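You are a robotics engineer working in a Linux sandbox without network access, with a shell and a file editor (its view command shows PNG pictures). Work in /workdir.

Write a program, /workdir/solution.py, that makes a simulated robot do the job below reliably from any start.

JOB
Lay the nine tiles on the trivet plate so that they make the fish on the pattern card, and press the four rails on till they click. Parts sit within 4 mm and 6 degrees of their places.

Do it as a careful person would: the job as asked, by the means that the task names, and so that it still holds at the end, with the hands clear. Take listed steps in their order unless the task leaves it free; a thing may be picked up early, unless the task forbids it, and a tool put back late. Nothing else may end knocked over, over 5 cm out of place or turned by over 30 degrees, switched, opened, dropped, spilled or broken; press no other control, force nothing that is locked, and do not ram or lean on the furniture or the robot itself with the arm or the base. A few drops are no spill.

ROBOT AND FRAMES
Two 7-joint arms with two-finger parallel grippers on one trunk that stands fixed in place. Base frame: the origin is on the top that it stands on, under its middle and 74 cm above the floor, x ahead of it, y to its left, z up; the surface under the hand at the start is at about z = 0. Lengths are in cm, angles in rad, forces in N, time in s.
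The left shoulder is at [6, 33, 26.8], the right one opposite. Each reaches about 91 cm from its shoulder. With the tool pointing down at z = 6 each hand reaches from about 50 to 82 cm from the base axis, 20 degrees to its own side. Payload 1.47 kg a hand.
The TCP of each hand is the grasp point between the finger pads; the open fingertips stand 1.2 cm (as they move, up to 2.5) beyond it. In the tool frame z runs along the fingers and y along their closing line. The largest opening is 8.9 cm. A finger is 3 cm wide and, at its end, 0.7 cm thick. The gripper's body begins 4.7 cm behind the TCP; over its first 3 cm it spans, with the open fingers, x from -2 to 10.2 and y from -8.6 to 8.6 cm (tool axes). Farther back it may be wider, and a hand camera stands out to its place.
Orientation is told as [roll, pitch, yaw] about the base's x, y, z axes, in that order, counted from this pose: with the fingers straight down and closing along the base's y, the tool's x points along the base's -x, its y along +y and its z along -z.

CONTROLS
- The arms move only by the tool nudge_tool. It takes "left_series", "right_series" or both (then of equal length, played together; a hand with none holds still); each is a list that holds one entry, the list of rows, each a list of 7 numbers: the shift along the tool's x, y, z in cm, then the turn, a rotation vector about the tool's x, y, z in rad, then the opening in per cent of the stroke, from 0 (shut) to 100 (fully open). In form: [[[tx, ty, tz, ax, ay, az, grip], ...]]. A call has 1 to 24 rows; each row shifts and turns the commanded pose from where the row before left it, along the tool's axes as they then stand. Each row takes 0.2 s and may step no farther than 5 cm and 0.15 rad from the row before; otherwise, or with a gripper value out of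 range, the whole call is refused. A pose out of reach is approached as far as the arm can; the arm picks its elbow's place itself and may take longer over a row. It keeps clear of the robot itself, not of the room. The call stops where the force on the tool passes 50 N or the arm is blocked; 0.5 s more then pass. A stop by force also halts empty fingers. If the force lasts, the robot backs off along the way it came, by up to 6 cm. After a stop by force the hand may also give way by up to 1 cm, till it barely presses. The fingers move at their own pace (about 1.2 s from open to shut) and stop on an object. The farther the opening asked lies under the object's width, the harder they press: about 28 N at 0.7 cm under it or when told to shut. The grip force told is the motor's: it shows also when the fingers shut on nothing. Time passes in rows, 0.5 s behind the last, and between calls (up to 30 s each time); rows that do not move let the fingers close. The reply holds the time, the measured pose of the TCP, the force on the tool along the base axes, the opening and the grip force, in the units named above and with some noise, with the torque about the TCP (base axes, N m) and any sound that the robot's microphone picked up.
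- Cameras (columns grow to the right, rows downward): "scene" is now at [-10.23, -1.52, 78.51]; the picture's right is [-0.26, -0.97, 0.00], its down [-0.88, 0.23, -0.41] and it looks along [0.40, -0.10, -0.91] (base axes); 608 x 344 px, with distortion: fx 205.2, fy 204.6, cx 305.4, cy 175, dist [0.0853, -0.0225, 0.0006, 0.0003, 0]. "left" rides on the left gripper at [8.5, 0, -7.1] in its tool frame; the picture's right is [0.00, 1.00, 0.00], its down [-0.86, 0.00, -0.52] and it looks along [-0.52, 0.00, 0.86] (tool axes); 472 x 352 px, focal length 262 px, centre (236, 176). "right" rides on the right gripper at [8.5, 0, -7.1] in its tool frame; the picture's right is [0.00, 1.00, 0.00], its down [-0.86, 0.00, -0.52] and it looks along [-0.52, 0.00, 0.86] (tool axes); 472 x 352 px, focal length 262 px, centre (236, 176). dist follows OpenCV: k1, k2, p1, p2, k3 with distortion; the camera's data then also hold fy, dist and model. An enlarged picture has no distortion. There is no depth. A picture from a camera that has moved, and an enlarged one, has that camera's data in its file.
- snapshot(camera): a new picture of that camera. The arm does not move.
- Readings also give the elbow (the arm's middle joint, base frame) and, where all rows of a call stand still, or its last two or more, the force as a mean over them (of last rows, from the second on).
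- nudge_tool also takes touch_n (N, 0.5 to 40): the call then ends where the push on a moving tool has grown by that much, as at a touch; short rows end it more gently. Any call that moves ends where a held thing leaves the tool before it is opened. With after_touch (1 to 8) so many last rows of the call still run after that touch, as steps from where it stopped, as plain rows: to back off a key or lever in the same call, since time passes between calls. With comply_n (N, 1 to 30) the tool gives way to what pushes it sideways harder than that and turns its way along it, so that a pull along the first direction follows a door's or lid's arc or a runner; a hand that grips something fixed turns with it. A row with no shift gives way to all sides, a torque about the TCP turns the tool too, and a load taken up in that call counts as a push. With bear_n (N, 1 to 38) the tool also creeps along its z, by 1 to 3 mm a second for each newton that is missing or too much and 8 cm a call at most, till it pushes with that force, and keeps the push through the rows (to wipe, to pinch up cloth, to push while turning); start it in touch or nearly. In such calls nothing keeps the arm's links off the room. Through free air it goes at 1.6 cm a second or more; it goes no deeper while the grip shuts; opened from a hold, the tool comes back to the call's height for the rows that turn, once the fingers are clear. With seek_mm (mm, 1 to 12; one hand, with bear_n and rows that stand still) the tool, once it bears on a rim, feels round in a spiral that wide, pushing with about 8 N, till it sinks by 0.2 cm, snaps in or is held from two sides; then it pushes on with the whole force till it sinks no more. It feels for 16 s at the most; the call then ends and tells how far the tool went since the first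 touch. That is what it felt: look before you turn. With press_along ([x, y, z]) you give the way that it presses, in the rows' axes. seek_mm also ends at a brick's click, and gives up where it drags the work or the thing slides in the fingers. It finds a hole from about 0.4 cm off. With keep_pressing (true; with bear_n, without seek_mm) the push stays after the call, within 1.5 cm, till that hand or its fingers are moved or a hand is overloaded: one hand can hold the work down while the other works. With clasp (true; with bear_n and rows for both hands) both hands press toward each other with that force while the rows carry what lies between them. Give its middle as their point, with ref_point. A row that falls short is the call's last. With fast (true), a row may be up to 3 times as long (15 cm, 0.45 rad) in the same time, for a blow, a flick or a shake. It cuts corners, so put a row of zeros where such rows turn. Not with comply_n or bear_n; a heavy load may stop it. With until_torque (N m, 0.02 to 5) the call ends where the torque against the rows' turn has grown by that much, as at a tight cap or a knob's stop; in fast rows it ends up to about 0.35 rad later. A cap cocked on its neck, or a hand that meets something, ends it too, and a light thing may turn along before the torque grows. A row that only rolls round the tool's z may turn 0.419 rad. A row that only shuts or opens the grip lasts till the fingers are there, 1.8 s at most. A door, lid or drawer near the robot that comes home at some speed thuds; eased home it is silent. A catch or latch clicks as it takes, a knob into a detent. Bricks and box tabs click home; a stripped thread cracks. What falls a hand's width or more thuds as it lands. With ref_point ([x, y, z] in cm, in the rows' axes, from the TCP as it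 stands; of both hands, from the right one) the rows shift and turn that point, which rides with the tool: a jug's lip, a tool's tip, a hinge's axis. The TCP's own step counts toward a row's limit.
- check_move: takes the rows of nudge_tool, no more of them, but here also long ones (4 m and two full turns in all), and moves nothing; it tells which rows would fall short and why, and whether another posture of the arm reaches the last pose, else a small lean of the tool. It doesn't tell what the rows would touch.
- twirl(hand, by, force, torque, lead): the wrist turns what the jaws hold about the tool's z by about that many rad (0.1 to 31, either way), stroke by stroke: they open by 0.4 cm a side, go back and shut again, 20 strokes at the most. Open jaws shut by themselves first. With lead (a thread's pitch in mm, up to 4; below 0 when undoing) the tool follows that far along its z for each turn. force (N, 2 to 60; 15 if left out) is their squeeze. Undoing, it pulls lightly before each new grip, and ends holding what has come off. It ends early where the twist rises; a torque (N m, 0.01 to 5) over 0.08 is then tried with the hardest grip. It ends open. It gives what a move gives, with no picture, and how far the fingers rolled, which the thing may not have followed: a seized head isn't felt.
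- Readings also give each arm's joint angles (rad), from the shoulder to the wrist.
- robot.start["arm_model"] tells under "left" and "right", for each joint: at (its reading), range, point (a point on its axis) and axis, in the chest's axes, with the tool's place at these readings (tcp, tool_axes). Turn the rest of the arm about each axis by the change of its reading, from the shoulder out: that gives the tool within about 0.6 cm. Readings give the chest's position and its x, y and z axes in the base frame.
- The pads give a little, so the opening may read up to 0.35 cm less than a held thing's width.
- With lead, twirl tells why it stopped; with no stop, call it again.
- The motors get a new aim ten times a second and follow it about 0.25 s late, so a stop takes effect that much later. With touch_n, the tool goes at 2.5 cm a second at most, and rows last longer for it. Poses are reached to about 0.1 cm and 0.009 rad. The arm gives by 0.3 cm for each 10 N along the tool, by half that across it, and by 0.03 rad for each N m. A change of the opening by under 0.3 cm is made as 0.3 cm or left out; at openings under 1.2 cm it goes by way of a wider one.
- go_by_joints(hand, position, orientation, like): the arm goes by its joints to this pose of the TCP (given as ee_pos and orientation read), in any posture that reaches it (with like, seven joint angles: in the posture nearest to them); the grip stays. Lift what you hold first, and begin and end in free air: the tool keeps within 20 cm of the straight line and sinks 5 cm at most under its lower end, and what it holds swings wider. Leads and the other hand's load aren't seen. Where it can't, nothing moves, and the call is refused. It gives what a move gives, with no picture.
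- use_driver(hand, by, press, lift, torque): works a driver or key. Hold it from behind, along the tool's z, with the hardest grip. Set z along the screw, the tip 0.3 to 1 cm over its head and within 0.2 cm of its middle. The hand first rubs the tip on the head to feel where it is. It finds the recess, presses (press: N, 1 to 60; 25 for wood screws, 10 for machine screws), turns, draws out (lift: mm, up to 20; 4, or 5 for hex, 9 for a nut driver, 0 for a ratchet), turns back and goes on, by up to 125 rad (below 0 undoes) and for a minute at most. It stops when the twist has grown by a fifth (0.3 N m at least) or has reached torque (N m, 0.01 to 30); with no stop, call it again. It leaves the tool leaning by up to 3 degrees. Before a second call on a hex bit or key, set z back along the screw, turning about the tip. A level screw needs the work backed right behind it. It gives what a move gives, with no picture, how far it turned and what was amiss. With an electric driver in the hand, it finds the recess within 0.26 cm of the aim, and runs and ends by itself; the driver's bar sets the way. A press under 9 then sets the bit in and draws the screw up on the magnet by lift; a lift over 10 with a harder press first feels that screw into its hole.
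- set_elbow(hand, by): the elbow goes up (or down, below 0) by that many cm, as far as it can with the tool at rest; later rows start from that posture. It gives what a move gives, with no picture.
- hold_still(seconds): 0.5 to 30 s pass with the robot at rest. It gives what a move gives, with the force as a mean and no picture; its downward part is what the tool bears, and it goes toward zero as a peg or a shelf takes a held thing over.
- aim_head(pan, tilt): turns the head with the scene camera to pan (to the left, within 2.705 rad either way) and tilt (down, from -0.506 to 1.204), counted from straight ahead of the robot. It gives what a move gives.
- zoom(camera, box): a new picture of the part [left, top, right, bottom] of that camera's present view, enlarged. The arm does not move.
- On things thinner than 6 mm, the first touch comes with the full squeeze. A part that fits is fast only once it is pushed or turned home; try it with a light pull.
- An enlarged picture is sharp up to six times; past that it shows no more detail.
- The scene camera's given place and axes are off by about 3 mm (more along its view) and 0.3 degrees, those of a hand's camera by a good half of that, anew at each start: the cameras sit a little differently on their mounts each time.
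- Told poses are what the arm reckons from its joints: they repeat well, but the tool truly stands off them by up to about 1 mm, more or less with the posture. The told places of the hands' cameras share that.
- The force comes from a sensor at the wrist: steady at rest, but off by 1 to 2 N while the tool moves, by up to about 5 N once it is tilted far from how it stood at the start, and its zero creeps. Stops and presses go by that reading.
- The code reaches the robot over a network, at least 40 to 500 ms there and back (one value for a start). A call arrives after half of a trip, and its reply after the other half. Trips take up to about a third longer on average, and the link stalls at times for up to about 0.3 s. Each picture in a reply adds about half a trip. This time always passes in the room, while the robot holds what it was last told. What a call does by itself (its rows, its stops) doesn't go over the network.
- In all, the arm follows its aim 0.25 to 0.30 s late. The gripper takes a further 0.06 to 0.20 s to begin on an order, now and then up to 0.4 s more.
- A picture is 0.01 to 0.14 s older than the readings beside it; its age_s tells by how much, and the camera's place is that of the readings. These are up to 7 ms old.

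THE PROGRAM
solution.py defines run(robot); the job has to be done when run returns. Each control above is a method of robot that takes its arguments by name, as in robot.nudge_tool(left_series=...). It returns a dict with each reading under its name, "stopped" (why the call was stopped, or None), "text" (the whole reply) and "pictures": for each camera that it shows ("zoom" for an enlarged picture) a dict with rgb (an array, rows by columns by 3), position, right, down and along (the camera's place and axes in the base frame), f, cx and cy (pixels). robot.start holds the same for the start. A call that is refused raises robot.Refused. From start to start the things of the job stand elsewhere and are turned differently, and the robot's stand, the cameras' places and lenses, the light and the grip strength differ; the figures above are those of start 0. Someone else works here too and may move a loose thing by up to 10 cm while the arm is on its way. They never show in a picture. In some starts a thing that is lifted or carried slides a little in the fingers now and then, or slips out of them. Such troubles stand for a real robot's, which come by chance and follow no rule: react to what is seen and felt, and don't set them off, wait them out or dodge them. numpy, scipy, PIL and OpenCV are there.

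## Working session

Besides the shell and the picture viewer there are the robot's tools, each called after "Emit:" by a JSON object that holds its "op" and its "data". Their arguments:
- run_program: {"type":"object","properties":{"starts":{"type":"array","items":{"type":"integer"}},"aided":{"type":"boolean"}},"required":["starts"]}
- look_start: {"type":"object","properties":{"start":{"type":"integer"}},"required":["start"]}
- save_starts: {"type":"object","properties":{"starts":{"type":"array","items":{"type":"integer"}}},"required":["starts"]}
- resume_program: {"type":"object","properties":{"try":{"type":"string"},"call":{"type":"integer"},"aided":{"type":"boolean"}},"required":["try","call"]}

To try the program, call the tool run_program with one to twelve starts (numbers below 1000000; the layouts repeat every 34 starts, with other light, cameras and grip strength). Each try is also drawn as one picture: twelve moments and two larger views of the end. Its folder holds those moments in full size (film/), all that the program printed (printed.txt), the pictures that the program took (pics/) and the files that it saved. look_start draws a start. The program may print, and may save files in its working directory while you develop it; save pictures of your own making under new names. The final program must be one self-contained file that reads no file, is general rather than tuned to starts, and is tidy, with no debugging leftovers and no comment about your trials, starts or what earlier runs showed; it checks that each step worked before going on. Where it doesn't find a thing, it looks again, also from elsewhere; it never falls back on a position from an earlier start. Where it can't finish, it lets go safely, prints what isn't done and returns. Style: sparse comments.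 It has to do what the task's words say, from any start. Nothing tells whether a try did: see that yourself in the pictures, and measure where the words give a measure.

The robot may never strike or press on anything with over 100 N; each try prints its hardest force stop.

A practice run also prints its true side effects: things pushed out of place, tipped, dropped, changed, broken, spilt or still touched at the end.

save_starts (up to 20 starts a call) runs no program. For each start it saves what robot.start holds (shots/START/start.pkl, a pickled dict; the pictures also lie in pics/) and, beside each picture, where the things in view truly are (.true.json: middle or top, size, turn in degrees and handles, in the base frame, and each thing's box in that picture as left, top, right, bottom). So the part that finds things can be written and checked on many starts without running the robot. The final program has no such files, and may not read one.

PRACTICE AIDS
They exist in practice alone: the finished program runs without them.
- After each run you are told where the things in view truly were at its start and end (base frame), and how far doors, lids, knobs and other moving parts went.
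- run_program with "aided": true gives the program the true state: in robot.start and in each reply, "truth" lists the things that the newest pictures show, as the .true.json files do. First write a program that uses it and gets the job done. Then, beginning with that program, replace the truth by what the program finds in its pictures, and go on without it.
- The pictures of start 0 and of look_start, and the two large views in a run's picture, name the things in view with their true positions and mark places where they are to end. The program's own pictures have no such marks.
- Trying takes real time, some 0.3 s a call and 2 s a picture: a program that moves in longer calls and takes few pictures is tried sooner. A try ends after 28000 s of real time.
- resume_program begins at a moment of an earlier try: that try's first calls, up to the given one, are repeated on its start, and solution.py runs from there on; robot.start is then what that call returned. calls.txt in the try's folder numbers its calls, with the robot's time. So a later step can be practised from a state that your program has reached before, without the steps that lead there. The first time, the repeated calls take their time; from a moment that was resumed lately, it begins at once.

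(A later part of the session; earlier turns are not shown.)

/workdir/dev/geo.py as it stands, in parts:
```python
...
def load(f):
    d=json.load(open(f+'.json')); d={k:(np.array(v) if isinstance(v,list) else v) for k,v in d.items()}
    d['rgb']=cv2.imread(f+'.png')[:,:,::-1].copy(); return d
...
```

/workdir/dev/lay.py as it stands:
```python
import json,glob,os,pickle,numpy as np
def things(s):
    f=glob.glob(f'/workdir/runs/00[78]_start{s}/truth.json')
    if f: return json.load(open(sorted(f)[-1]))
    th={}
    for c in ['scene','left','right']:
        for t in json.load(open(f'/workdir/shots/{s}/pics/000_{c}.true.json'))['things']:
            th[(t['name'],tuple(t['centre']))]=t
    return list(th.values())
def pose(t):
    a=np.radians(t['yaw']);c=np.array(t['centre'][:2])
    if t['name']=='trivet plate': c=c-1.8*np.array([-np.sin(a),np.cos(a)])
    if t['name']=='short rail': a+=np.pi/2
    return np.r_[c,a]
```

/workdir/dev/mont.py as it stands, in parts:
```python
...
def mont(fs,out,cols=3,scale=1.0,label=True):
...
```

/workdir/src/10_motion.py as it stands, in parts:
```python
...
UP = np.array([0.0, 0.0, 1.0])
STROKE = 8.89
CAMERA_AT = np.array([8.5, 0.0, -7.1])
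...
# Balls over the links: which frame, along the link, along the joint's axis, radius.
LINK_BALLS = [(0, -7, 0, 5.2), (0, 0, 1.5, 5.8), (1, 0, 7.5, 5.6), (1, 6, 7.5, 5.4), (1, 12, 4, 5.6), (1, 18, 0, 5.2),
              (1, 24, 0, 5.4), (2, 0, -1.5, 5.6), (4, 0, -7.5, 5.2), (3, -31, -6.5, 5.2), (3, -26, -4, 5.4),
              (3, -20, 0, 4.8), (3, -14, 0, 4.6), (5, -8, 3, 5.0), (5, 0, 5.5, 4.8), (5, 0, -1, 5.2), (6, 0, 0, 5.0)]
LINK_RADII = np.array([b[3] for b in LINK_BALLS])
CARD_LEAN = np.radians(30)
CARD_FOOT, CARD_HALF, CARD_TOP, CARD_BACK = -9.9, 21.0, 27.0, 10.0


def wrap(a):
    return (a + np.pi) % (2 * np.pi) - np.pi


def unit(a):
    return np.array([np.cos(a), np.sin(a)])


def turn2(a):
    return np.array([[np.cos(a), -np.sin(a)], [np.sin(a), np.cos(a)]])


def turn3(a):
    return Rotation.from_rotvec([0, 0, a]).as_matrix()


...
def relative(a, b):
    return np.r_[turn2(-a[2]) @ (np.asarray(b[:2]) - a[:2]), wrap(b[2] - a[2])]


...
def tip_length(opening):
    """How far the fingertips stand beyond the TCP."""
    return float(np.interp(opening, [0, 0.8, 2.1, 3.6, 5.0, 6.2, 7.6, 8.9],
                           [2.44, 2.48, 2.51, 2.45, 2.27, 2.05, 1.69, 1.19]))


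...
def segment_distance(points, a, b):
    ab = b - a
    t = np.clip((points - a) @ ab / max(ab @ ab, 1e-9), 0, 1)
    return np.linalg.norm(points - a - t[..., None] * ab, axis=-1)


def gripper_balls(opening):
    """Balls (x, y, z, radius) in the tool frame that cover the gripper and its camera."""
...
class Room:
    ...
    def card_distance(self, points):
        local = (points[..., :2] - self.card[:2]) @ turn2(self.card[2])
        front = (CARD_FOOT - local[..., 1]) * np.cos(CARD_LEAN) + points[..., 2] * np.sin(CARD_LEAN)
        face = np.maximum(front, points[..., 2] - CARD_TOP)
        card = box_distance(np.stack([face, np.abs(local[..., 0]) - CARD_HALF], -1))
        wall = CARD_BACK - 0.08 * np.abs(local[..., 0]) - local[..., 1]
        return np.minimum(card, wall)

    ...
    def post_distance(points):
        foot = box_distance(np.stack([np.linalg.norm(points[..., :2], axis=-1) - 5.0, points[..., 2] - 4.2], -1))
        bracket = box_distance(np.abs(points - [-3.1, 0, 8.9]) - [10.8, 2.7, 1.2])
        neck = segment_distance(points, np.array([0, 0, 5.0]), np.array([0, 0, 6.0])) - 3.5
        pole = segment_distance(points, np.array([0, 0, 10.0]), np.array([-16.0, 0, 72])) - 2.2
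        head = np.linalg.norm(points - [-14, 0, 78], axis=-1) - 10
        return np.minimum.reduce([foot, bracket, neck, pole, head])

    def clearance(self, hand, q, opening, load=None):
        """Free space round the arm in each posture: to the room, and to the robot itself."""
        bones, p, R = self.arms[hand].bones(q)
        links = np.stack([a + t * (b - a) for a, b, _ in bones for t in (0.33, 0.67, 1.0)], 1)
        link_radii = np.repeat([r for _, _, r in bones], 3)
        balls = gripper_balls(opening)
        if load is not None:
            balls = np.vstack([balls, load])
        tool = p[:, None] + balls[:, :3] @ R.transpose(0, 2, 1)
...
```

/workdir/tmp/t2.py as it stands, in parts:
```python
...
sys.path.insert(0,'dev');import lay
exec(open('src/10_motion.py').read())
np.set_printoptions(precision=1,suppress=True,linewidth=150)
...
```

View /workdir/tmp/m.png

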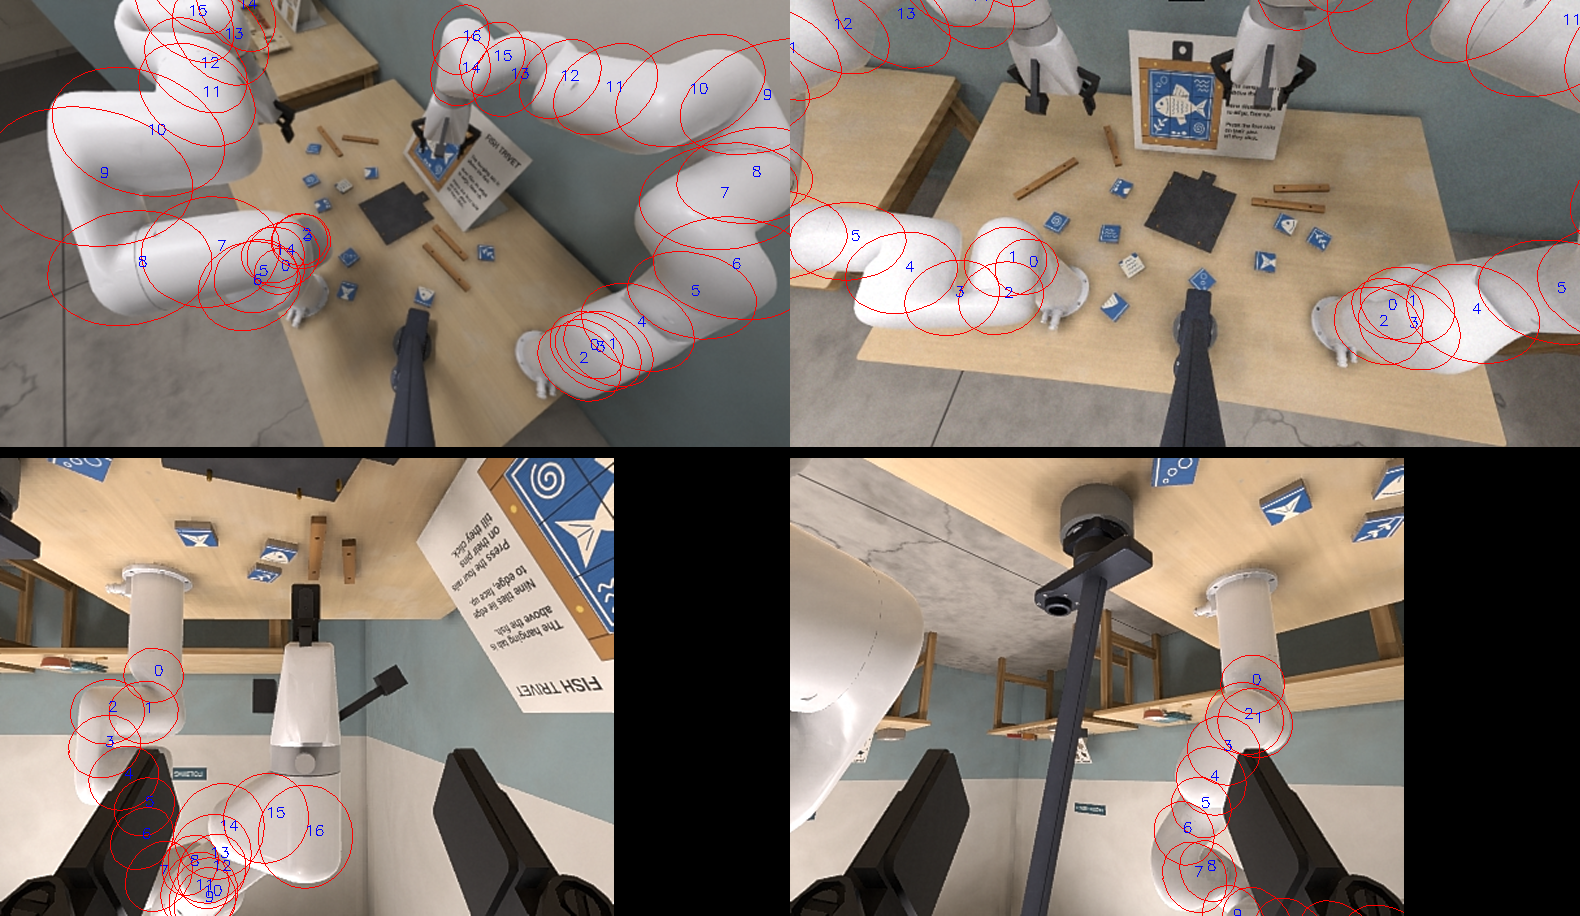

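```bash
cd /workdir; python3 - <<'E'
s=open('src/10_motion.py').read()
i=s.index('    def clearance(')
s=s[:i]+'''    def body_balls(self, hand, q, opening, load=None):
        links, p, R = self.arms[hand].balls(q)
        balls = gripper_balls(opening) if load is None else np.vstack([gripper_balls(opening), load])
        tool = p[:, None] + balls[:, :3] @ R.transpose(0, 2, 1)
        return np.concatenate([links, tool], 1), np.r_[LINK_RADII, balls[:, 3]]

    def clearance(self, hand, q, opening, load=None):
        """Free space round the arm in each posture: to the room, and to the robot itself."""
        points, radii = self.body_balls(hand, q, opening, load)
        links, upper = len(LINK_RADII), 8
        room = (points[:, :links, 2] - LINK_RADII - 2).min(1)
        if self.card is not None:
            slack = np.where(np.arange(len(radii)) < links, 1.5, 0)
            room = np.minimum(room, (self.card_distance(points) - radii - slack).min(1))
        body = self.post_distance(points)
        for h, arm in self.arms.items():
            column = segment_distance(points, np.r_[arm.base, 0], np.r_[arm.base, 20]) - 4.8
            if h == hand:
                column[:, :upper] = np.inf
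                gaps = np.linalg.norm(points[:, links - 4:, None] - points[:, None, :upper], axis=-1)
                column[:, links - 4:] = np.minimum(column[:, links - 4:], (gaps - LINK_RADII[:upper]).min(-1))
            else:
                others, sizes = self.body_balls(h, self.joints[h], STROKE)
                squares = (points ** 2).sum(-1)[..., None] + (others[0] ** 2).sum(-1) - 2 * points @ others[0].T
                column = np.minimum(column, (np.sqrt(np.maximum(squares, 0)) - sizes).min(-1))
            body = np.minimum(body, column)
        return room, (body - radii).min(1)
'''
s=s.replace("(1, 12, 4, 5.6), (1, 18, 0, 5.2),\n              (1, 24, 0, 5.4), (2, 0, -1.5, 5.6), (4, 0, -7.5, 5.2), (3, -31, -6.5, 5.2), (3, -26, -4, 5.4),\n              (3, -20, 0, 4.8), (3, -14, 0, 4.6), (5, -8, 3, 5.0), (5, 0, 5.5, 4.8), (5, 0, -1, 5.2), (6, 0, 0, 5.0)]",
"(1, 13, 7, 5.2), (1, 14, 1, 5.2),\n              (1, 19, 0, 5.2), (1, 25, 0, 5.4), (2, 0, -1.5, 5.6), (4, 0, -8.0, 5.2), (3, -31, -7.5, 5.2),\n              (3, -26, -4, 5.4), (3, -20, 0, 4.8), (3, -14, 0, 4.6), (5, -8, 3, 5.0), (5, 0, 5.5, 4.8),\n              (5, 0, -1, 5.2), (6, 0, 0, 5.0)]")
open('src/10_motion.py','w').write(s)
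E
python3 tmp/t2.py 2>&1 | sed 's/np.float64//g' | grep -E "SLOT|CELL|room|rail"
cat > src/20_vision.py <<'E'


class View:
    """A picture with its camera."""

    def __init__(self, picture):
        self.rgb = np.asarray(picture["rgb"], np.float32)
        self.position = np.array(picture["position"], float)
        self.axes = Rotation.from_matrix([picture["right"], picture["down"], picture["along"]]).as_matrix()
        self.f = picture["f"]
        self.centre = np.array([picture["cx"], picture["cy"]]) - 0.5
        self.size = np.array(self.rgb.shape[1::-1])
        self.open = np.ones(self.rgb.shape[:2], np.float32)
        soft = cv2.GaussianBlur(self.rgb, (0, 0), 0.6) + 4
        self.blueness = np.log(soft[..., 2] / soft[..., 0])
        self.light = self.rgb.mean(2)

    def project(self, points):
        local = (points - self.position) @ self.axes.T
        return self.f * local[..., :2] / np.maximum(local[..., 2:], 1e-3) + self.centre

    def on_level(self, pixels, z):
        flat = (np.asarray(pixels, float) - self.centre) / self.f
        rays = np.concatenate([flat, np.ones_like(flat[..., :1])], -1) @ self.axes
        return self.position + rays * ((z - self.position[2]) / np.minimum(rays[..., 2], -1e-3))[..., None]

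    def sample(self, image, points):
        return pick_pixels(image, self.project(points))


def pick_pixels(image, pixels):
    """Interpolated values of an image; zero outside it."""
    if pixels.ndim == 3 and image.ndim == 3:
        return cv2.remap(image, pixels.astype(np.float32), None, cv2.INTER_LINEAR)
    return ndimage.map_coordinates(image, [pixels[..., 1], pixels[..., 0]], order=1)
E
cat > tmp/t4.py <<'E'
import sys
sys.path.insert(0,'dev');import geo,mont,lay
exec(open('src/10_motion.py').read()+open('src/20_vision.py').read())
c=geo.load('runs/004_start4/pics/018_zoom');v=View(c)
src=np.float32([[168,111],[326,121],[312,278],[169,268]])
H=cv2.getPerspectiveTransform(src,np.float32([[60,60],[672,60],[672,672],[60,672]]))
a=cv2.warpPerspective(c['rgb'][:,:,::-1],H,(732,732),flags=cv2.INTER_CUBIC)
ims=[]
for f,P in[('runs/004_start4/pics/019_zoom',(22.1,25.1,93)),('runs/004_start4/pics/019_zoom',(36.5,24.9,163)),('runs/004_start4/pics/022_zoom',(14.1,17.6,43)),('runs/004_start4/pics/022_zoom',(3.4,19.5,147))]:
    v=View(geo.load(f));g=(np.arange(360)-179.5)/40;X,Y=np.meshgrid(g,-g)
    W=np.stack([X,Y],-1)@turn2(np.radians(P[2])).T+P[:2]
    ims.append(v.sample(v.rgb,np.dstack([W,np.full(X.shape,1.2)]))[:,:,::-1].astype(np.uint8))
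b=np.vstack([np.hstack(ims[:2]),np.hstack(ims[2:])])
mont.mont([a,b],'tmp/m.png',2)
E
python3 tmp/t4.py
```

```text
0 SLOT (0, 8.75) -0.8 ('left', 0, 0, 'body', (0.5))
0 long rail [14.5 19.2] -1.5 ('right', 0, 0, 'body', (0.6)) | tilted 7.1
2 long rail [ 21.5 -45.1] -99.0 (None,) | tilted 12.1
3 SLOT (0, -8.75) -3.1 ('right', 0, 0, 'body', (0.2))
3 CELL -1 -1 -2.3 ('right', 2, 0, 'body', (2.9))
3 CELL 0 -1 0.3 ('right', 2, 0, 'body', (2.8))
3 long rail [47. 43.] 0.7 ('left', 0, 0, 'room', (0.6)) | tilted 0.7
4 short rail [51.3 30.7] 0.9 ('left', 0, 0, 'room', (0.6)) | tilted 2.4
6 short rail [50.4 -5.3] 1.0 ('left', 1, 0, 'room', (0.6)) | tilted 1.0
7 SLOT (0, -8.75) 1.9 ('right', 0, 0, 'room', (0.6))
8 short rail [54.7 -8.9] -0.0 ('right', 1, 0, 'room', (0.6)) | tilted -0.0
15 SLOT (0, -8.75) 1.6 ('right', 1, 0, 'body', (2.9))
20 long rail [ 17.4 -28.2] -5.5 ('left', 0, 0, 'body', (2.9)) | tilted 1.0
23 long rail [ 18.5 -41.7] -99.0 (None,) | tilted 7.8
24 SLOT (-8.75, 0) 1.3 ('right', 0, 0, 'room', (0.6))
24 short rail [56.3 18. ] 0.4 ('left', 0, 0, 'room', (3.0)) | tilted 1.0
28 long rail [52.1 13.5] 0.6 ('left', 1, 0, 'room', (0.6)) | tilted 2.0
29 SLOT (8.75, 0) 2.0 ('right', 1, 0, 'room', (0.5))
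30 long rail [ 15.3 -49.4] -99.0 (None,) | tilted 12.4
31 short rail [ 51.3 -25.6] 0.7 ('right', 1, 0, 'room', (0.6)) | tilted 0.9
32 SLOT (0, 8.75) -4.6 ('left', 0, 0, 'body', (0.6))
32 SLOT (-8.75, 0) -3.2 ('left', 1, 0, 'body', (0.6))
32 CELL -1 0 -1.3 ('left', 3, 0, 'body', (0.5))
32 CELL -1 1 -3.1 ('left', 2, 0, 'body', (2.9))
32 CELL 0 0 1.9 ('right', 2, 0, 'body', (2.8))
32 CELL 0 1 -1.7 ('left', 1, 0, 'body', (0.2))
32 CELL 1 1 1.1 ('left', 0, 0, 'body', (0.4))
```

View /workdir/tmp/m.png

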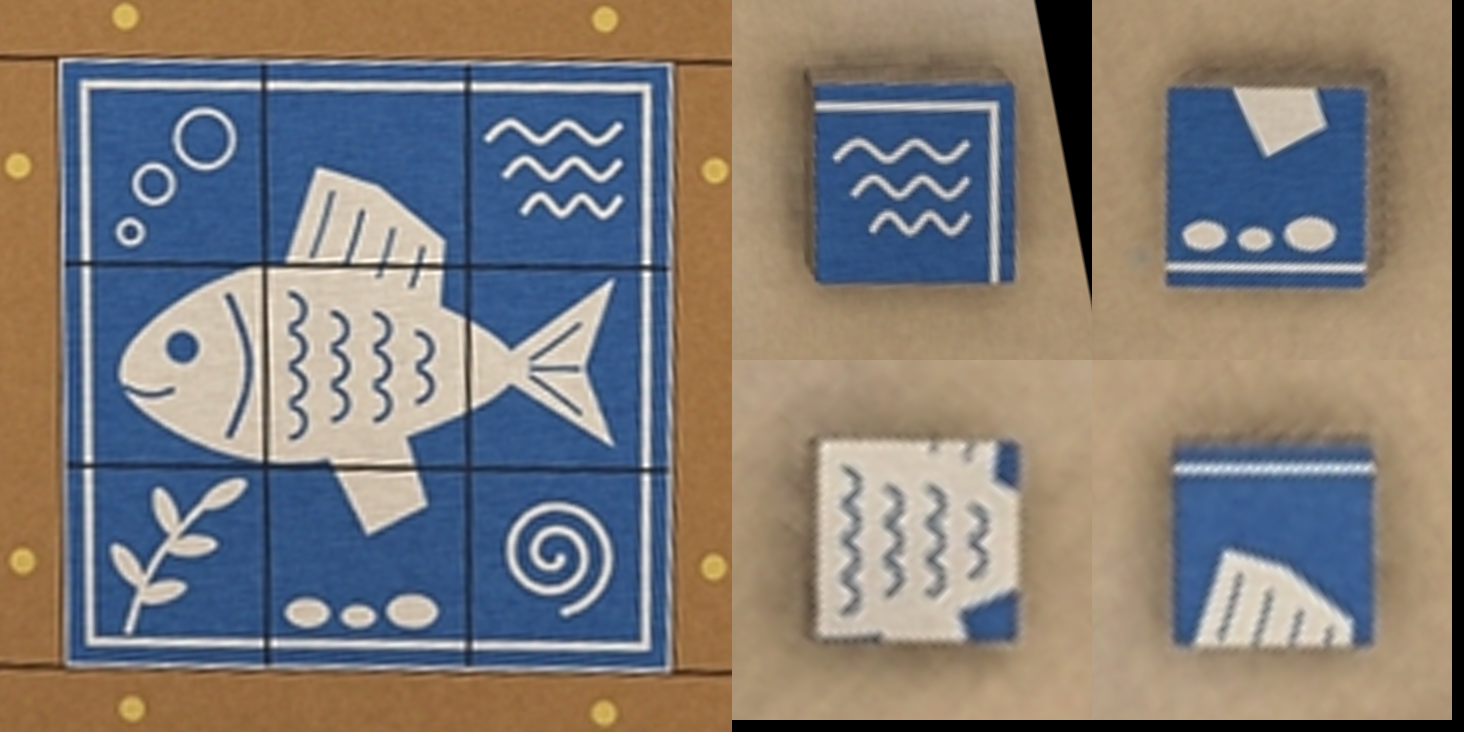

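```bash
cd /workdir
cat > src/20_vision.py <<'E'


class View:
    """A picture with its camera; `mount` corrects a hand camera's place, in the tool's axes."""

    def __init__(self, picture, tool=None, opening=None, mount=None):
        self.rgb = np.asarray(picture["rgb"], np.float32)
        self.told = (np.array(picture["position"], float),
                     Rotation.from_matrix([picture["right"], picture["down"], picture["along"]]).as_matrix())
        self.position, self.axes = self.told
        self.f = picture["f"]
        self.centre = np.array([picture["cx"], picture["cy"]]) - 0.5
        self.tool = tool
        soft = cv2.GaussianBlur(self.rgb, (0, 0), 0.6) + 4
        self.blue = np.log(soft[..., 2] / soft[..., 0])
        self.red = soft[..., 0]
        self.light = soft.mean(2)
        self.open = np.ones(self.red.shape, np.float32)
        self.open[:2] = self.open[-2:] = self.open[:, :2] = self.open[:, -2:] = 0
        if tool is not None:
            self.remount(mount)
            self.hide_fingers(opening)

    def remount(self, mount):
        R = self.tool[1]
        self.position = self.told[0] + R @ mount[:3]
        self.axes = self.told[1] @ Rotation.from_rotvec(-R @ mount[3:]).as_matrix()

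    def hide(self, corners):
        outline = cv2.convexHull(np.clip(self.project(corners), -5000, 5000).astype(np.int32))
        cv2.fillConvexPoly(self.open, outline, 0)

    def hide_fingers(self, opening):
        p, R = self.tool
        tip, inner = tip_length(opening), opening / 2 - 0.15
        for s in (-1, 1):
            for x, y, z in (((-1.7, 1.7), (inner, inner + 1.0), (tip + 0.15, tip - 1.2)),
                            ((-1.7, 1.7), (inner, inner + 1.6), (tip - 0.9, tip - 4.0)),
                            ((-1.8, 1.8), (inner - 0.2, inner + 2.6), (tip - 3.3, -4.7))):
                self.hide(p + np.array(list(itertools.product(x, s * np.array(y), z))) @ R.T)

    def project(self, points):
        local = (points - self.position) @ self.axes.T
        return self.f * local[..., :2] / np.maximum(local[..., 2:], 1e-2) + self.centre

    def on_level(self, pixels, z):
        flat = (np.asarray(pixels, float) - self.centre) / self.f
        rays = np.concatenate([flat, np.ones_like(flat[..., :1])], -1) @ self.axes
        return self.position + rays * ((z - self.position[2]) / np.minimum(rays[..., 2], -1e-3))[..., None]

    def sample(self, image, points):
        return pick_pixels(image, self.project(points))

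    def sees(self, points):
        return self.sample(self.open, points) > 0.99

    def pixel_size(self, point):
        ray = point - self.position
        return abs(ray @ self.axes[2]) / self.f

    def plan_view(self, z, scale, centre, half):
        """Pixels that show a square of the level z from above, and the places they stand for."""
        steps = np.arange(-int(half * scale), int(half * scale) + 1) / scale
        places = np.stack(np.meshgrid(centre[0] + steps, centre[1] + steps), -1)
        return np.clip(self.project(at_height(places, z)), -99, 9999).astype(np.float32), places

    def footprint(self):
        """Middle and half size of a square of the table that holds what the picture shows."""
        h, w = self.red.shape
        corners = np.clip(self.on_level([(0, 0), (w, 0), (0, h), (w, h)], 0)[:, :2], TABLE_LOW, TABLE_HIGH)
        return (corners.min(0) + corners.max(0)) / 2, np.ptp(corners, axis=0).max() / 2


def at_height(places, z):
    places = np.asarray(places, float)
    return np.concatenate([places, np.broadcast_to(z, places.shape[:-1])[..., None]], -1)


def placed(pose, points):
    """Points of a thing (x, y and height) in the base frame, for its planar pose."""
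    return points @ turn3(pose[2]).T + [pose[0], pose[1], 0]


def pick_pixels(image, pixels):
    return ndimage.map_coordinates(image, [pixels[..., 1], pixels[..., 0]], order=1)


def remap(image, pixels):
    return cv2.remap(image, pixels, None, cv2.INTER_LINEAR)


def find_edges(view, image, points, normals, reach, least):
    """Where the image rises most steeply along each normal: pixels, their directions and which were found."""
    pixels = view.project(points)
    ways = view.project(points + 0.01 * normals) - pixels
    along = view.project(points + 0.01 * np.cross(normals, UP)) - pixels
    across = along[:, ::-1] * [1, -1] / (np.linalg.norm(along, axis=1, keepdims=True) + 1e-9)
    across *= np.sign((across * ways).sum(1, keepdims=True))
    span = np.maximum(reach * np.abs((across * ways).sum(1)) / 0.01, 2.0)
    half = int(min(np.percentile(span, 90), 40) * 2) + 3
    steps = np.arange(-half, half + 1) / 2
    line = pixels[:, None] + steps[:, None] * across[:, None]
    side = across[:, None, ::-1] * [1, -1]
    profile = sum(pick_pixels(image, line + k * side) for k in (-1, 0, 1)) / 3
    slope = ndimage.gaussian_filter1d(profile, 1.6, axis=1, order=1, mode="nearest") * 2
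    usable = ndimage.minimum_filter1d(pick_pixels(view.open, line), 9, axis=1) > 0.99
    peaks = (slope[:, 1:-1] >= slope[:, :-2]) & (slope[:, 1:-1] > slope[:, 2:])
    peaks &= usable[:, 1:-1] & (np.abs(steps[1:-1]) <= span[:, None])
    k = (slope[:, 1:-1] * peaks).argmax(1) + 1
    rows = np.arange(len(k))
    a, b, c = slope[rows, k - 1], slope[rows, k], slope[rows, k + 1]
    offset = steps[k] + 0.25 * (a - c) / np.minimum(a - 2 * b + c, -1e-9)
    return pixels + offset[:, None] * across, across, peaks[rows, k - 1] & (b > least)


def edge_misfit(view, points, found):
    pixels, across, good = found
    return ((view.project(points[good]) - pixels[good]) * across[good]).sum(1)


def box_outline(view, pose, half, heights, spacing):
    """Points and normals of an upright box's outline against what lies round it, in the box's own frame."""
    eye = relative(pose, np.r_[view.position[:2], 0])
    points, normals = [], []
    for axis, sign in itertools.product((0, 1), (-1, 1)):
        run = half[1 - axis] - 0.3
        side = np.zeros((max(int(2 * run / spacing), 5), 3))
        side[:, axis], side[:, 1 - axis] = sign * half[axis], np.linspace(-run, run, len(side))
        side[:, 2] = heights[0] if sign * eye[axis] > half[axis] else heights[1]
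        points.append(side)
        normals.append(np.tile(sign * np.eye(3)[axis], (len(side), 1)))
    return np.vstack(points), np.vstack(normals)


def card_point(card, x, up):
    """A point of the card's face, from its picture's middle, in the sizes of the real trivet."""
    slope = CARD_PICTURE[1] + CARD_SCALE * np.asarray(up, float)
    local = np.stack(np.broadcast_arrays(CARD_PICTURE[0] + CARD_SCALE * np.asarray(x, float),
                                         CARD_FOOT + slope * np.sin(CARD_LEAN), slope * np.cos(CARD_LEAN)), -1)
    return placed(card, local)


def find_card(view):
    """The card's pose and the corners of its blue picture in the view, or None."""
    level = max(0.35, 0.5 * np.percentile(view.blue, 99.5))
    mask = cv2.morphologyEx((view.blue > level).astype(np.uint8), cv2.MORPH_CLOSE, np.ones((5, 5), np.uint8))
    model = card_point(np.zeros(3), *(1.5 * PITCH * SQUARE).T)
    best = None
    for contour in cv2.findContours(mask, cv2.RETR_EXTERNAL, cv2.CHAIN_APPROX_SIMPLE)[0]:
        hull = cv2.convexHull(contour)
        if cv2.contourArea(hull) < (10 * view.f / 100) ** 2 or len(hull) < 4:
            continue
        quad = cv2.approxPolyN(hull.astype(np.float32), 4).reshape(4, 2)
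        for order, k in itertools.product((1, -1), range(4)):
            corners = np.roll(quad[::order], k, 0)
            seen = view.on_level(corners, model[:, 2])[:, :2]
            a, b = (model[:, :2] - model[:, :2].mean(0)) @ [1, 1j], (seen - seen.mean(0)) @ [1, 1j]
            yaw = np.angle(b @ a.conj())
            error = np.abs(a * np.exp(1j * yaw) - b).max()
            if error < 1.5 and (best is None or error < best[0]):
                best = error, np.r_[seen.mean(0) - turn2(yaw) @ model[:, :2].mean(0), yaw], corners
    return best and best[1:]


def read_pattern(view, corners):
    """The card's picture seen square on: 0 for the glaze, 1 for the scratched lines. None if it isn't whole."""
    def mapped(H, places):
        return cv2.perspectiveTransform(places.reshape(1, -1, 2), H).reshape(places.shape)

    H = cv2.getPerspectiveTransform(np.float32(1.5 * PITCH * SQUARE), np.float32(corners))
    run = np.linspace(-6.5, 6.5, 40)
    for reach in (0.4, 0.25, 0.25):
        steps = np.linspace(-reach, reach, 41)
        lines = []
        for k in range(4):
            side = np.stack(np.broadcast_arrays(run[:, None], -BORDER + steps), -1) @ turn2(k * np.pi / 2).T
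            profile = pick_pixels(view.red, mapped(H, side))
            weight = np.maximum(profile - (profile.min(1) + profile.max(1))[:, None] / 2, 0) + 1e-6
            ridge = (side * weight[..., None]).sum(1) / weight.sum(1)[:, None]
            dx, dy, x, y = cv2.fitLine(np.float32(ridge), cv2.DIST_L1, 0, 1e-3, 1e-3).ravel()
            if np.percentile(np.abs((ridge - [x, y]) @ [-dy, dx]), 85) > 0.08 and reach < 0.3:
                return None
            lines.append(np.cross([x, y, 1], [x + dx, y + dy, 1]))
        meets = np.array([np.cross(lines[k - 1], lines[k]) for k in range(4)], float)
        H = cv2.getPerspectiveTransform(np.float32(BORDER * SQUARE), np.float32(mapped(H, meets[:, :2] / meets[:, 2:])))
    steps = np.arange(-PATTERN_HALF, PATTERN_HALF + 1) / PATTERN_SCALE
    pixels = mapped(H, np.stack(np.meshgrid(steps, steps), -1)).astype(np.float32)
    red = cv2.remap(view.rgb[..., 0], pixels, None, cv2.INTER_CUBIC)
    low, high = np.percentile(red, [25, 90])
    return np.clip((red - low) / (high - low), -0.1, 1.2)


class TileFinder:
    """Finds and tells the tiles by the nine fields of the card's picture."""
    SCALE, ANGLES = 5, np.radians(np.arange(0, 360, 10))

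    def __init__(self, pattern):
        steps = np.arange(-2.36 * PATTERN_SCALE, 2.36 * PATTERN_SCALE + 1) / PATTERN_SCALE
        self.inner = np.stack(np.meshgrid(steps, steps), -1)
        self.faces = [pick_pixels(pattern, (self.inner + PITCH * cell) * PATTERN_SCALE + PATTERN_HALF) for cell in CELLS]
        self.radius = int(3.4 * self.SCALE)
        steps = np.arange(-self.radius, self.radius + 1) / self.SCALE
        window = np.stack(np.meshgrid(steps, steps), -1).reshape(-1, 2)
        local = np.array([window @ turn2(a) for a in self.ANGLES])
        self.masks = (np.abs(local).max(-1) < 2.3).astype(np.float32)
        shapes = np.array([pick_pixels(self.blurred(k, 0.17), (local + 2.36) * PATTERN_SCALE) for k in range(9)])
        shapes = (shapes - ((shapes * self.masks).sum(-1) / self.masks.sum(-1))[..., None]) * self.masks
        self.shapes = (shapes / np.linalg.norm(shapes, axis=-1, keepdims=True)).astype(np.float32)

    def blurred(self, tile, sigma):
        return ndimage.gaussian_filter(self.faces[tile], sigma * PATTERN_SCALE, mode="nearest")

    def guesses(self, view, place, z, reach):
        """The best coarse pose near a place for each tile, best first."""
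        pixels, places = view.plan_view(z, self.SCALE, place, reach + self.radius / self.SCALE)
        blur = np.sqrt(max((0.17 / view.pixel_size(np.r_[place, z])) ** 2 - 1, 0.1))
        red = remap(cv2.GaussianBlur(view.red, (0, 0), blur), pixels)
        size = 2 * self.radius + 1
        patches = np.lib.stride_tricks.sliding_window_view(red, (size, size)).reshape(-1, size * size)
        spread = patches ** 2 @ self.masks.T - (patches @ self.masks.T) ** 2 / self.masks.sum(1)
        scores = (patches @ self.shapes.reshape(-1, size * size).T).reshape(len(patches), 9, -1)
        scores /= np.sqrt(np.maximum(spread, 0) + 25 * self.masks.sum(1))[:, None]
        middles = places[self.radius:-self.radius, self.radius:-self.radius].reshape(-1, 2)
        found = []
        for tile in range(9):
            i, a = np.unravel_index(scores[:, tile].argmax(), scores[:, tile].shape)
            found.append((scores[i, tile, a], tile, np.r_[middles[i], wrap(self.ANGLES[a])]))
        return sorted(found, key=lambda g: -g[0])

    def fit(self, view, tile, centre, axes, free, blurs=(0.2, 0.0)):
        """Fits a tile's face, moving the `free` ones of x, y, z and the turns about them. Gives centre, axes, match."""
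        pixel = view.pixel_size(centre)
        flat = self.inner[::2, ::2].reshape(-1, 2)
        match = 0.0
        for blur in blurs:
            sigma = max(blur, 0.06, pixel)
            face = self.blurred(tile, np.sqrt(sigma ** 2 - 0.05 ** 2))[::2, ::2].ravel()
            image = cv2.GaussianBlur(view.red, (0, 0), np.sqrt(max((sigma / pixel) ** 2 - 1, 0.05)))
            keep = view.sees(centre + flat @ axes[:, :2].T) & (np.abs(flat).max(1) < 2.5 - min(2 * sigma, 0.3))
            if keep.mean() < 0.4:
                return centre, axes, 0.0
            basis = np.linalg.qr(np.c_[np.ones(len(flat)), face, face[:, None] * flat, flat][keep])[0]

            def moved(x):
                full = np.zeros(6)
                full[free] = x
                return centre + axes @ full[:3], axes @ Rotation.from_rotvec(full[3:] / 2.5).as_matrix()

            def seen(x):
                c, R = moved(x)
                return view.sample(image, c + flat[keep] @ R[:, :2].T)

            def misfit(x):
                values = seen(x)
                return (values - basis @ (basis.T @ values)) / (values.std() + 1)

            x = descend(misfit, np.zeros(len(free)), 0.01, 0.3)
            values = seen(x)
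            match = np.corrcoef(values, face[keep])[0, 1] if values.std() > 2 else 0.0
            centre, axes = moved(x)
        return centre, axes, match

    def fit_flat(self, view, tile, pose, z):
        centre, axes, match = self.fit(view, tile, np.r_[pose[:2], z], turn3(pose[2]), [0, 1, 5])
        return np.r_[centre[:2], np.arctan2(axes[1, 0], axes[0, 0])], match

    def near(self, view, place, z, reach=2.4):
        """The tile that lies near a place, as (tile, pose, match), or None."""
        fits = [(tile, *self.fit_flat(view, tile, pose, z)) for score, tile, pose in self.guesses(view, place, z, reach)[:3]
                if score > 0.5]
        best = max(fits, key=lambda f: f[2], default=None)
        return best if best and best[2] > 0.8 else None

    def all(self, view):
        pixels, places = view.plan_view(TILE_HEIGHT, 4, *view.footprint())
        mask = ((remap(view.blue, pixels) > 0.3) & (remap(view.open, pixels) > 0.99)).astype(np.uint8)
        labels, _ = ndimage.label(cv2.morphologyEx(mask, cv2.MORPH_CLOSE, np.ones((5, 5), np.uint8)))
        found = []
        for k, box in enumerate(ndimage.find_objects(labels), 1):
            spots = places[box][labels[box] == k]
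            if len(spots) < 5 or np.ptp(spots, axis=0).max() > 15:
                continue
            for _ in range(3):
                for _, pose, _ in found:
                    spots = spots[np.abs((spots - pose[:2]) @ turn2(pose[2])).max(1) > 3.2]
                if len(spots) < 5:
                    break
                hit = self.near(view, spots.mean(0), TILE_HEIGHT, 3.4)
                if hit is None or any(np.linalg.norm(hit[1][:2] - f[1][:2]) < 3 for f in found):
                    break
                found.append(hit)
        return found


def descend(misfit, x, probe, stride, rounds=12):
    """Gauss-Newton with a bounded step."""
    for _ in range(rounds):
        r = misfit(x)
        J = np.array([(misfit(x + d) - misfit(x - d)) / (2 * probe) for d in probe * np.eye(len(x))]).T
        step = np.linalg.lstsq(J.T @ J + 1e-6 * np.eye(len(x)), -J.T @ r, rcond=None)[0]
        x = x + step * min(1, stride / (np.abs(step).max() + 1e-12))
        if np.abs(step).max() < 0.001:
            break
    return x


def hole_rims(kind):
    """Points round a rail's two holes, in its own frame with the top at zero, and their normals."""
    normals = at_height(unit(np.linspace(0, 2 * np.pi, 16, endpoint=False)).T, 0)
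    points = [HOLE_RADIUS * normals + [s * RAIL_HOLES[kind], 0, 0] for s in (-1, 1)]
    return np.vstack(points), np.vstack([normals, normals])


def fit_rail(view, kind, pose, top, reach=0.5):
    """Fits a level rail by its outline and holes. Gives the pose, or None."""
    rims, rim_normals = hole_rims(kind)
    rims[:, 2] = top
    brightness = np.log(view.light)
    for span in (reach, 0.2, 0.12):
        outline, normals = box_outline(view, pose, (RAIL_HALF[kind], RAIL_WIDTH / 2), (top - RAIL_HEIGHT, top), 0.5)
        R = turn3(pose[2])
        sides = find_edges(view, view.blue, placed(pose, outline), normals @ R.T, span, 0.03)
        holes = find_edges(view, brightness, placed(pose, rims), rim_normals @ R.T, min(span, 0.3), 0.04)
        if sides[2].sum() < 15 or holes[2].sum() < 8:
            return None

        def misfit(x):
            return np.r_[0.6 * edge_misfit(view, placed(x, outline), sides), edge_misfit(view, placed(x, rims), holes)]

        pose = least_squares(misfit, pose, loss="cauchy", f_scale=0.7, x_scale=[1, 1, 0.1]).x
    return pose


def find_rails(view, top=RAIL_HEIGHT):
    """Level rails as (kind, pose), told by their two holes in a strip of darker wood."""
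    scale = 7
    pixels, places = view.plan_view(top, scale, *view.footprint())
    blur = max(0.08 / view.pixel_size(np.r_[view.footprint()[0], top]), 0.3)
    light = np.log(remap(cv2.GaussianBlur(view.light, (0, 0), blur), pixels) + 1)
    light = cv2.GaussianBlur(light, (0, 0), 0.8)
    disc = cv2.getStructuringElement(cv2.MORPH_ELLIPSE, (9, 9))
    pits = cv2.GaussianBlur(cv2.morphologyEx(light, cv2.MORPH_BLACKHAT, disc), (0, 0), 1.2)
    brown = cv2.blur(remap(view.blue, pixels), (9, 9)) < -0.5
    spots = places[(pits > 0.12) & (pits == cv2.dilate(pits, disc)) & brown & (remap(view.open, pixels) > 0.99)]
    found = []
    for a, b in itertools.combinations(spots[:150], 2):
        kind = int(np.linalg.norm(a - b) / 2 > np.mean(RAIL_HOLES))
        if abs(np.linalg.norm(a - b) / 2 - RAIL_HOLES[kind]) > 0.25:
            continue
        pose = np.r_[(a + b) / 2, np.arctan2(*(b - a)[::-1])]
        run = np.linspace(-1, 1, 25) * (RAIL_HALF[kind] - 0.5)
        strips = placed(pose, np.stack(np.broadcast_arrays(run, np.array([[0.55], [-0.55], [2.1], [-2.1]]), top), -1))
        seen, blue = view.sees(strips), view.sample(view.blue, strips)
        if seen.all(0).sum() < 10:
            continue
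        blue = blue[:, seen.all(0)]
        wood = np.median(blue[:2])
        if np.percentile(np.abs(blue[:2] - wood), 85) < 0.17 and np.percentile(blue[2:].max(0), 20) > wood + 0.25:
            pose = fit_rail(view, kind, pose, top)
            if pose is not None and all(np.linalg.norm(pose[:2] - f[1][:2]) > 1.5 for f in found):
                found.append((kind, pose))
    return found


def plate_edges(view, pose, reach):
    points, normals = box_outline(view, pose, (PLATE_HALF, PLATE_HALF), (0, PLATE_TOP), 0.3)
    keep = (np.abs(points[:, 0]) > 2.9) | (points[:, 1] < 0)
    points, normals = points[keep], normals[keep]
    world, ways = placed(pose, points), normals @ turn3(pose[2]).T
    found = find_edges(view, np.sqrt(view.red), world, ways, reach, 0.4)
    inside, outside = (pick_pixels(view.blue, found[0] + k * found[1]) for k in (-4, 4))
    return points, normals, (*found[:2], found[2] & (outside < inside - 0.12) & (inside > -0.35))


def fit_plate(view, pose, reach=0.6):
    """Fits the plate's outline. Gives the pose and how many points bear it out along its x and y."""
    start = pose
    for span in (reach, min(reach, 0.4), 0.15):
        points, normals, found = plate_edges(view, pose, span)
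        if found[2].sum() < 12:
            return start, np.zeros(2)
        weight = np.where(points[found[2], 2] > 0, 1, 0.5)

        def misfit(x):
            return np.r_[weight * edge_misfit(view, placed(x, points), found), 0.3 * (x - start) * [1, 1, 10]]

        pose = least_squares(misfit, pose, loss="cauchy", f_scale=0.7 + 3 * span, x_scale=[1, 1, 0.1]).x
    close = np.abs(edge_misfit(view, placed(pose, points), found)) < 1.0
    return pose, np.abs(normals[found[2]][close, :2]).sum(0)


def find_plate(view):
    """The plate as (pose, whether its tab was made out), or None."""
    scale = 2
    pixels, places = view.plan_view(PLATE_TOP, scale, *view.footprint())
    seen = remap(view.open, pixels) > 0.99
    blue, light = remap(view.blue, pixels), remap(view.light, pixels)
    wood = seen & (blue < -0.2) & (blue > -0.85)
    if wood.sum() < 200:
        return None
    bright, tone = np.median(light[wood]), np.median(blue[wood])
    wood = seen & (np.abs(blue - tone) < 0.15) & (light > 0.55 * bright)
    dark = seen & (blue > tone + 0.2) & (blue < tone + 0.75) & (light < 0.62 * bright)
    cover = (dark | (seen & (blue > 0.5))).astype(np.float32) - wood
    steps = np.arange(-17 * scale, 17 * scale + 1) / scale
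    window = np.stack(np.meshgrid(steps, steps), -1)
    best = (0,)
    for yaw in np.radians(np.arange(0, 90, 4)):
        extent = np.abs(window @ turn2(yaw)).max(-1)
        inside, ring = (extent < PLATE_HALF) & (extent > 6.5), (extent > PLATE_HALF + 0.3) & (extent < PLATE_HALF + 2)
        within = cv2.filter2D(cover, -1, np.float32(inside / inside.sum()), borderType=cv2.BORDER_CONSTANT)
        around = cv2.filter2D(np.float32(wood) - dark, -1, np.float32(ring / ring.sum()), borderType=cv2.BORDER_CONSTANT)
        score = np.maximum(within, 0) * np.maximum(around, 0)
        best = max(best, (score.max(), yaw, tuple(places.reshape(-1, 2)[score.argmax()])))
    if best[0] < 0.2:
        return None
    pose, support = fit_plate(view, np.r_[best[2], best[1]], 1.2)
    if support.min() < 12:
        return None
    tab = np.array([(x, PLATE_HALF + y, PLATE_TOP) for x in (-1.5, -1.2, 1.2, 1.5) for y in (1.3, 2.0, 2.7)])
    evidence = []
    for k in range(4):
        spots = (placed(pose + [0, 0, k * np.pi / 2], tab)[:, :2] - places[0, 0]) * scale
        evidence.append(pick_pixels(np.float32(dark) - wood, spots).mean())
    order = np.argsort(evidence)[::-1]
    pose[2] = wrap(pose[2] + order[0] * np.pi / 2)
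    return pose, evidence[order[1]] < -0.3 and evidence[order[0]] > evidence[order[1]] + 0.5 or (
        evidence[order[0]] > 0.7 and evidence[order[1]] < 0.2)
E
python3 - <<'E'
s=open('/workdir/src/10_motion.py').read()
s=s.replace('''CARD_FOOT, CARD_HALF, CARD_TOP, CARD_BACK = -9.9, 21.0, 27.0, 10.0
''','''CARD_FOOT, CARD_HALF, CARD_TOP, CARD_BACK = -9.9, 21.0, 27.0, 10.0
CARD_PICTURE, CARD_SCALE = (-7.5, 14.0), 1.15
BORDER = 7.06
PATTERN_SCALE, PATTERN_HALF = 25, 195
SQUARE = np.array([(-1, -1), (1, -1), (1, 1), (-1, 1)], float)
TABLE_LOW, TABLE_HIGH = (-25, -85), (95, 85)

TILE_SIDE, TILE_HEIGHT, PITCH = 5.0, 1.2, 5.1
CELLS = np.array([(x, y) for y in (1, 0, -1) for x in (-1, 0, 1)], float)
PLATE_HALF, PLATE_TOP, PIN_LINE = 9.8, 0.9, 8.75
RAIL_WIDTH, RAIL_HEIGHT, HOLE_RADIUS = 2.1, 1.2, 0.35
RAIL_HALF, RAIL_HOLES = (7.65, 9.8), (5.05, 6.05)
''')
open('/workdir/src/10_motion.py','w').write(s)
E
cat > dev/tv.py <<'E'
import sys,glob,time,json
sys.path.insert(0,'dev');import geo,mont,lay
exec(open('src/10_motion.py').read()+open('src/20_vision.py').read())
np.set_printoptions(precision=2,suppress=True,linewidth=150)
M=np.array([[0,1,0],[-.856,0,-.517],[-.517,0,.856]])
def view(f,opening=8.89,mount=np.zeros(6)):
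    c=geo.load(f[:-4])
    if c['position'][2]>70: return View(c)
    R=Rotation.from_matrix(np.array([c['right'],c['down'],c['along']]).T@M).as_matrix()
    return View(c,(c['position']-R@CAMERA_AT,R),opening,mount)
E
cat > tmp/t5.py <<'E'
exec(open('dev/tv.py').read())
pats=[]
for d in sorted(glob.glob('runs/008_*'))+['runs/007_start1','runs/007_start3']:
    s=int(d.split('start')[1]);T=lay.things(s)
    Z=sorted(glob.glob(d+'/pics/*zoom.png'));Hs=[f for f in sorted(glob.glob(d+'/pics/*t.png')) if '/000_' not in f]
    tc=lay.pose([t for t in T if 'card' in t['name']][0]);tp=lay.pose([t for t in T if 'plate' in t['name']][0])
    r=find_card(view(Z[0]));v=view(Z[-1]);r2=find_card(v)
    pat=read_pattern(v,r2[1]) if r2 else None
    print(s,'card',r and relative(tc,r[0])*[1,1,57.3],r2 and relative(tc,r2[0])*[1,1,57.3],pat is not None)
    if pat is None: continue
    pats.append(pat);tf=TileFinder(pat);t0=time.time()
    tiles=[lay.pose(t) for t in T if 'tile' in t['name']];rails=[(int('long' in t['name']),lay.pose(t)) for t in T if 'rail' in t['name']]
    ids={};ms=[];es=[];rs=set();er=[];pl=[]
    for f in Z[1:5]+Hs:
        v=view(f)
        for k,p,m in tf.all(v):
            i=np.argmin([np.linalg.norm(p[:2]-t[:2]) for t in tiles]);e=relative(tiles[i],p)*[1,1,57.3]
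            if np.abs(e).max()>2.5: print('  BAD tile',f,k,p,m,e)
            else: ids.setdefault(i,set()).add(k);ms.append(m);es.append(e)
        for k,p in find_rails(v):
            i=np.argmin([np.linalg.norm(p[:2]-t[1][:2]) for t in rails]);e=relative(rails[i][1],p);e[2]=wrap(2*e[2])/2*57.3
            if np.abs(e).max()>2 or k!=rails[i][0]: print('  BAD rail',f,k,p)
            else: rs.add(i);er.append(e)
        r=find_plate(v)
        if r: pl.append((relative(tp,r[0])*[1,1,57.3],bool(r[1])))
    print('   tiles',len(ids),len(set.union(*ids.values())),'minmatch %.2f'%min(ms),np.abs(es).max(0),'rails',len(rs),np.abs(er).max(0),'plate',*[f'{a}{b}' for a,b in pl],'%.1fs'%(time.time()-t0))
np.save('tmp/pats.npy',pats)
E
python3 tmp/t5.py
```

```text
0 card [0.18 0.88 1.56] [0.32 0.57 0.59] True
   tiles 9 9 minmatch 0.95 [1.35 1.58 0.62] rails 3 [1.28 1.35 0.38] plate [-0.83 -0.39  0.16]False 1.9s
12 card [-0.31 -0.51 -1.4 ] None False
15 card [0.3  0.97 0.06] [0.22 0.51 0.04] True
  BAD rail runs/008_start15/pics/008_zoom.png 0 [53.3  45.16  0.62]
  BAD rail runs/008_start15/pics/009_zoom.png 1 [37.71 -3.55  1.59]
   tiles 9 9 minmatch 0.97 [0.85 0.86 0.4 ] rails 3 [0.89 0.82 0.72] plate [ 0.2   0.76 -0.22]True 3.0s
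19 card [-0.06  0.4   1.13] [ 0.09  0.13 -0.03] True
   tiles 9 9 minmatch 0.99 [0.49 0.54 0.49] rails 3 [0.6  0.33 0.45] plate [-0.19 -0.45 -0.35]True 2.2s
21 card [-0.42  0.09 -0.07] None False
25 card [-0.44 -1.48  0.26] [-0.44 -1.51 -0.21] True
  BAD tile runs/008_start25/pics/008_zoom.png 1 [68.18  2.41 -0.52] 0.8221547115619787 [  3.17 -24.97 -69.54]
   tiles 8 8 minmatch 0.95 [0.66 0.8  0.66] rails 4 [1.24 0.91 0.73] plate [-0.55 -0.96 -0.41]True [-0.53 -0.47 -0.39]False 2.7s
26 card [-0.46 -0.32  0.79] None False
27 card [-0.29 -0.89  2.01] None False
28 card [0.11 0.19 0.44] [0.09 0.23 0.15] True
   tiles 9 9 minmatch 0.98 [0.84 0.44 0.61] rails 4 [0.5  0.77 0.6 ] plate [ 0.28  0.34 -0.25]True [ 0.27  0.5  -0.24]False 2.4s
5 card [0.48 0.51 0.11] [0.47 0.03 0.02] True
  BAD tile runs/008_start5/pics/009_zoom.png 3 [25.28 -4.48 -0.65] 0.8010283234514277 [ 4.07 -0.04 39.91]
  BAD rail runs/008_start5/pics/009_zoom.png 0 [ 42.41 -47.66   1.68]
  BAD rail runs/008_start5/pics/009_zoom.png 0 [ 42.19 -45.67   1.68]
   tiles 8 8 minmatch 0.96 [0.59 0.51 0.5 ] rails 4 [0.81 0.38 0.22] plate [-0.41  0.53 -0.55]True 2.9s
7 card [ 0.73  0.36 -1.28] [ 0.66  0.06 -0.11] True
  BAD rail runs/008_start7/pics/008_zoom.png 0 [42.4   6.29  1.89]
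  BAD rail runs/008_start7/pics/008_zoom.png 0 [35.55 10.43  1.7 ]
  BAD tile runs/008_start7/pics/009_zoom.png 1 [70.91 -4.53 -0.54] 0.8040597920038506 [ 38.21 -21.36 -38.7 ]
  BAD tile runs/008_start7/pics/010_zoom.png 1 [10.01 -2.73  2.18] 0.8415979184546563 [ 0.34  0.75 80.04]
  BAD rail runs/008_start7/pics/021_right.png 0 [ 49.87 -46.86   2.04]
   tiles 7 7 minmatch 0.97 [0.81 0.94 0.69] rails 2 [0.94 0.21 0.21] plate [-0.69 -0.46 -0.81]True 2.2s
9 card [-0.19 -0.42 -0.34] [-0.14 -0.38 -0.32] True
  BAD rail runs/008_start9/pics/016_right.png 0 [ -9.6  -36.87   2.15]
   tiles 7 7 minmatch 0.93 [0.21 0.47 0.68] rails 3 [0.24 0.26 1.01] plate [-0.2   0.09 -0.47]True 1.9s
1 card None [ 1.41 -0.85 -1.29] True
  BAD tile runs/007_start1/pics/006_zoom.png 1 [82.68  8.23 -1.55] 0.8321035605339223 [-18.43  27.96  71.21]
  BAD rail runs/007_start1/pics/007_zoom.png 1 [31.67 -6.23  0.78]
   tiles 9 9 minmatch 0.95 [1.19 1.24 0.75] rails 3 [1.58 1.08 0.56] plate [ 1.1  -0.26 -0.61]True 2.2s
3 card [-0.77 -0.64 -0.37] [-0.75 -0.69 -0.26] True
  BAD tile runs/007_start3/pics/008_zoom.png 1 [72.02 45.6  -0.55] 0.8095799836369713 [ 23.16 -36.31 -91.69]
   tiles 9 9 minmatch 0.97 [0.53 0.62 0.68] rails 4 [0.79 0.53 0.81] plate [-0.56 -0.42 -0.13]True [-0.59 -0.23 -0.03]False 2.4s
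```

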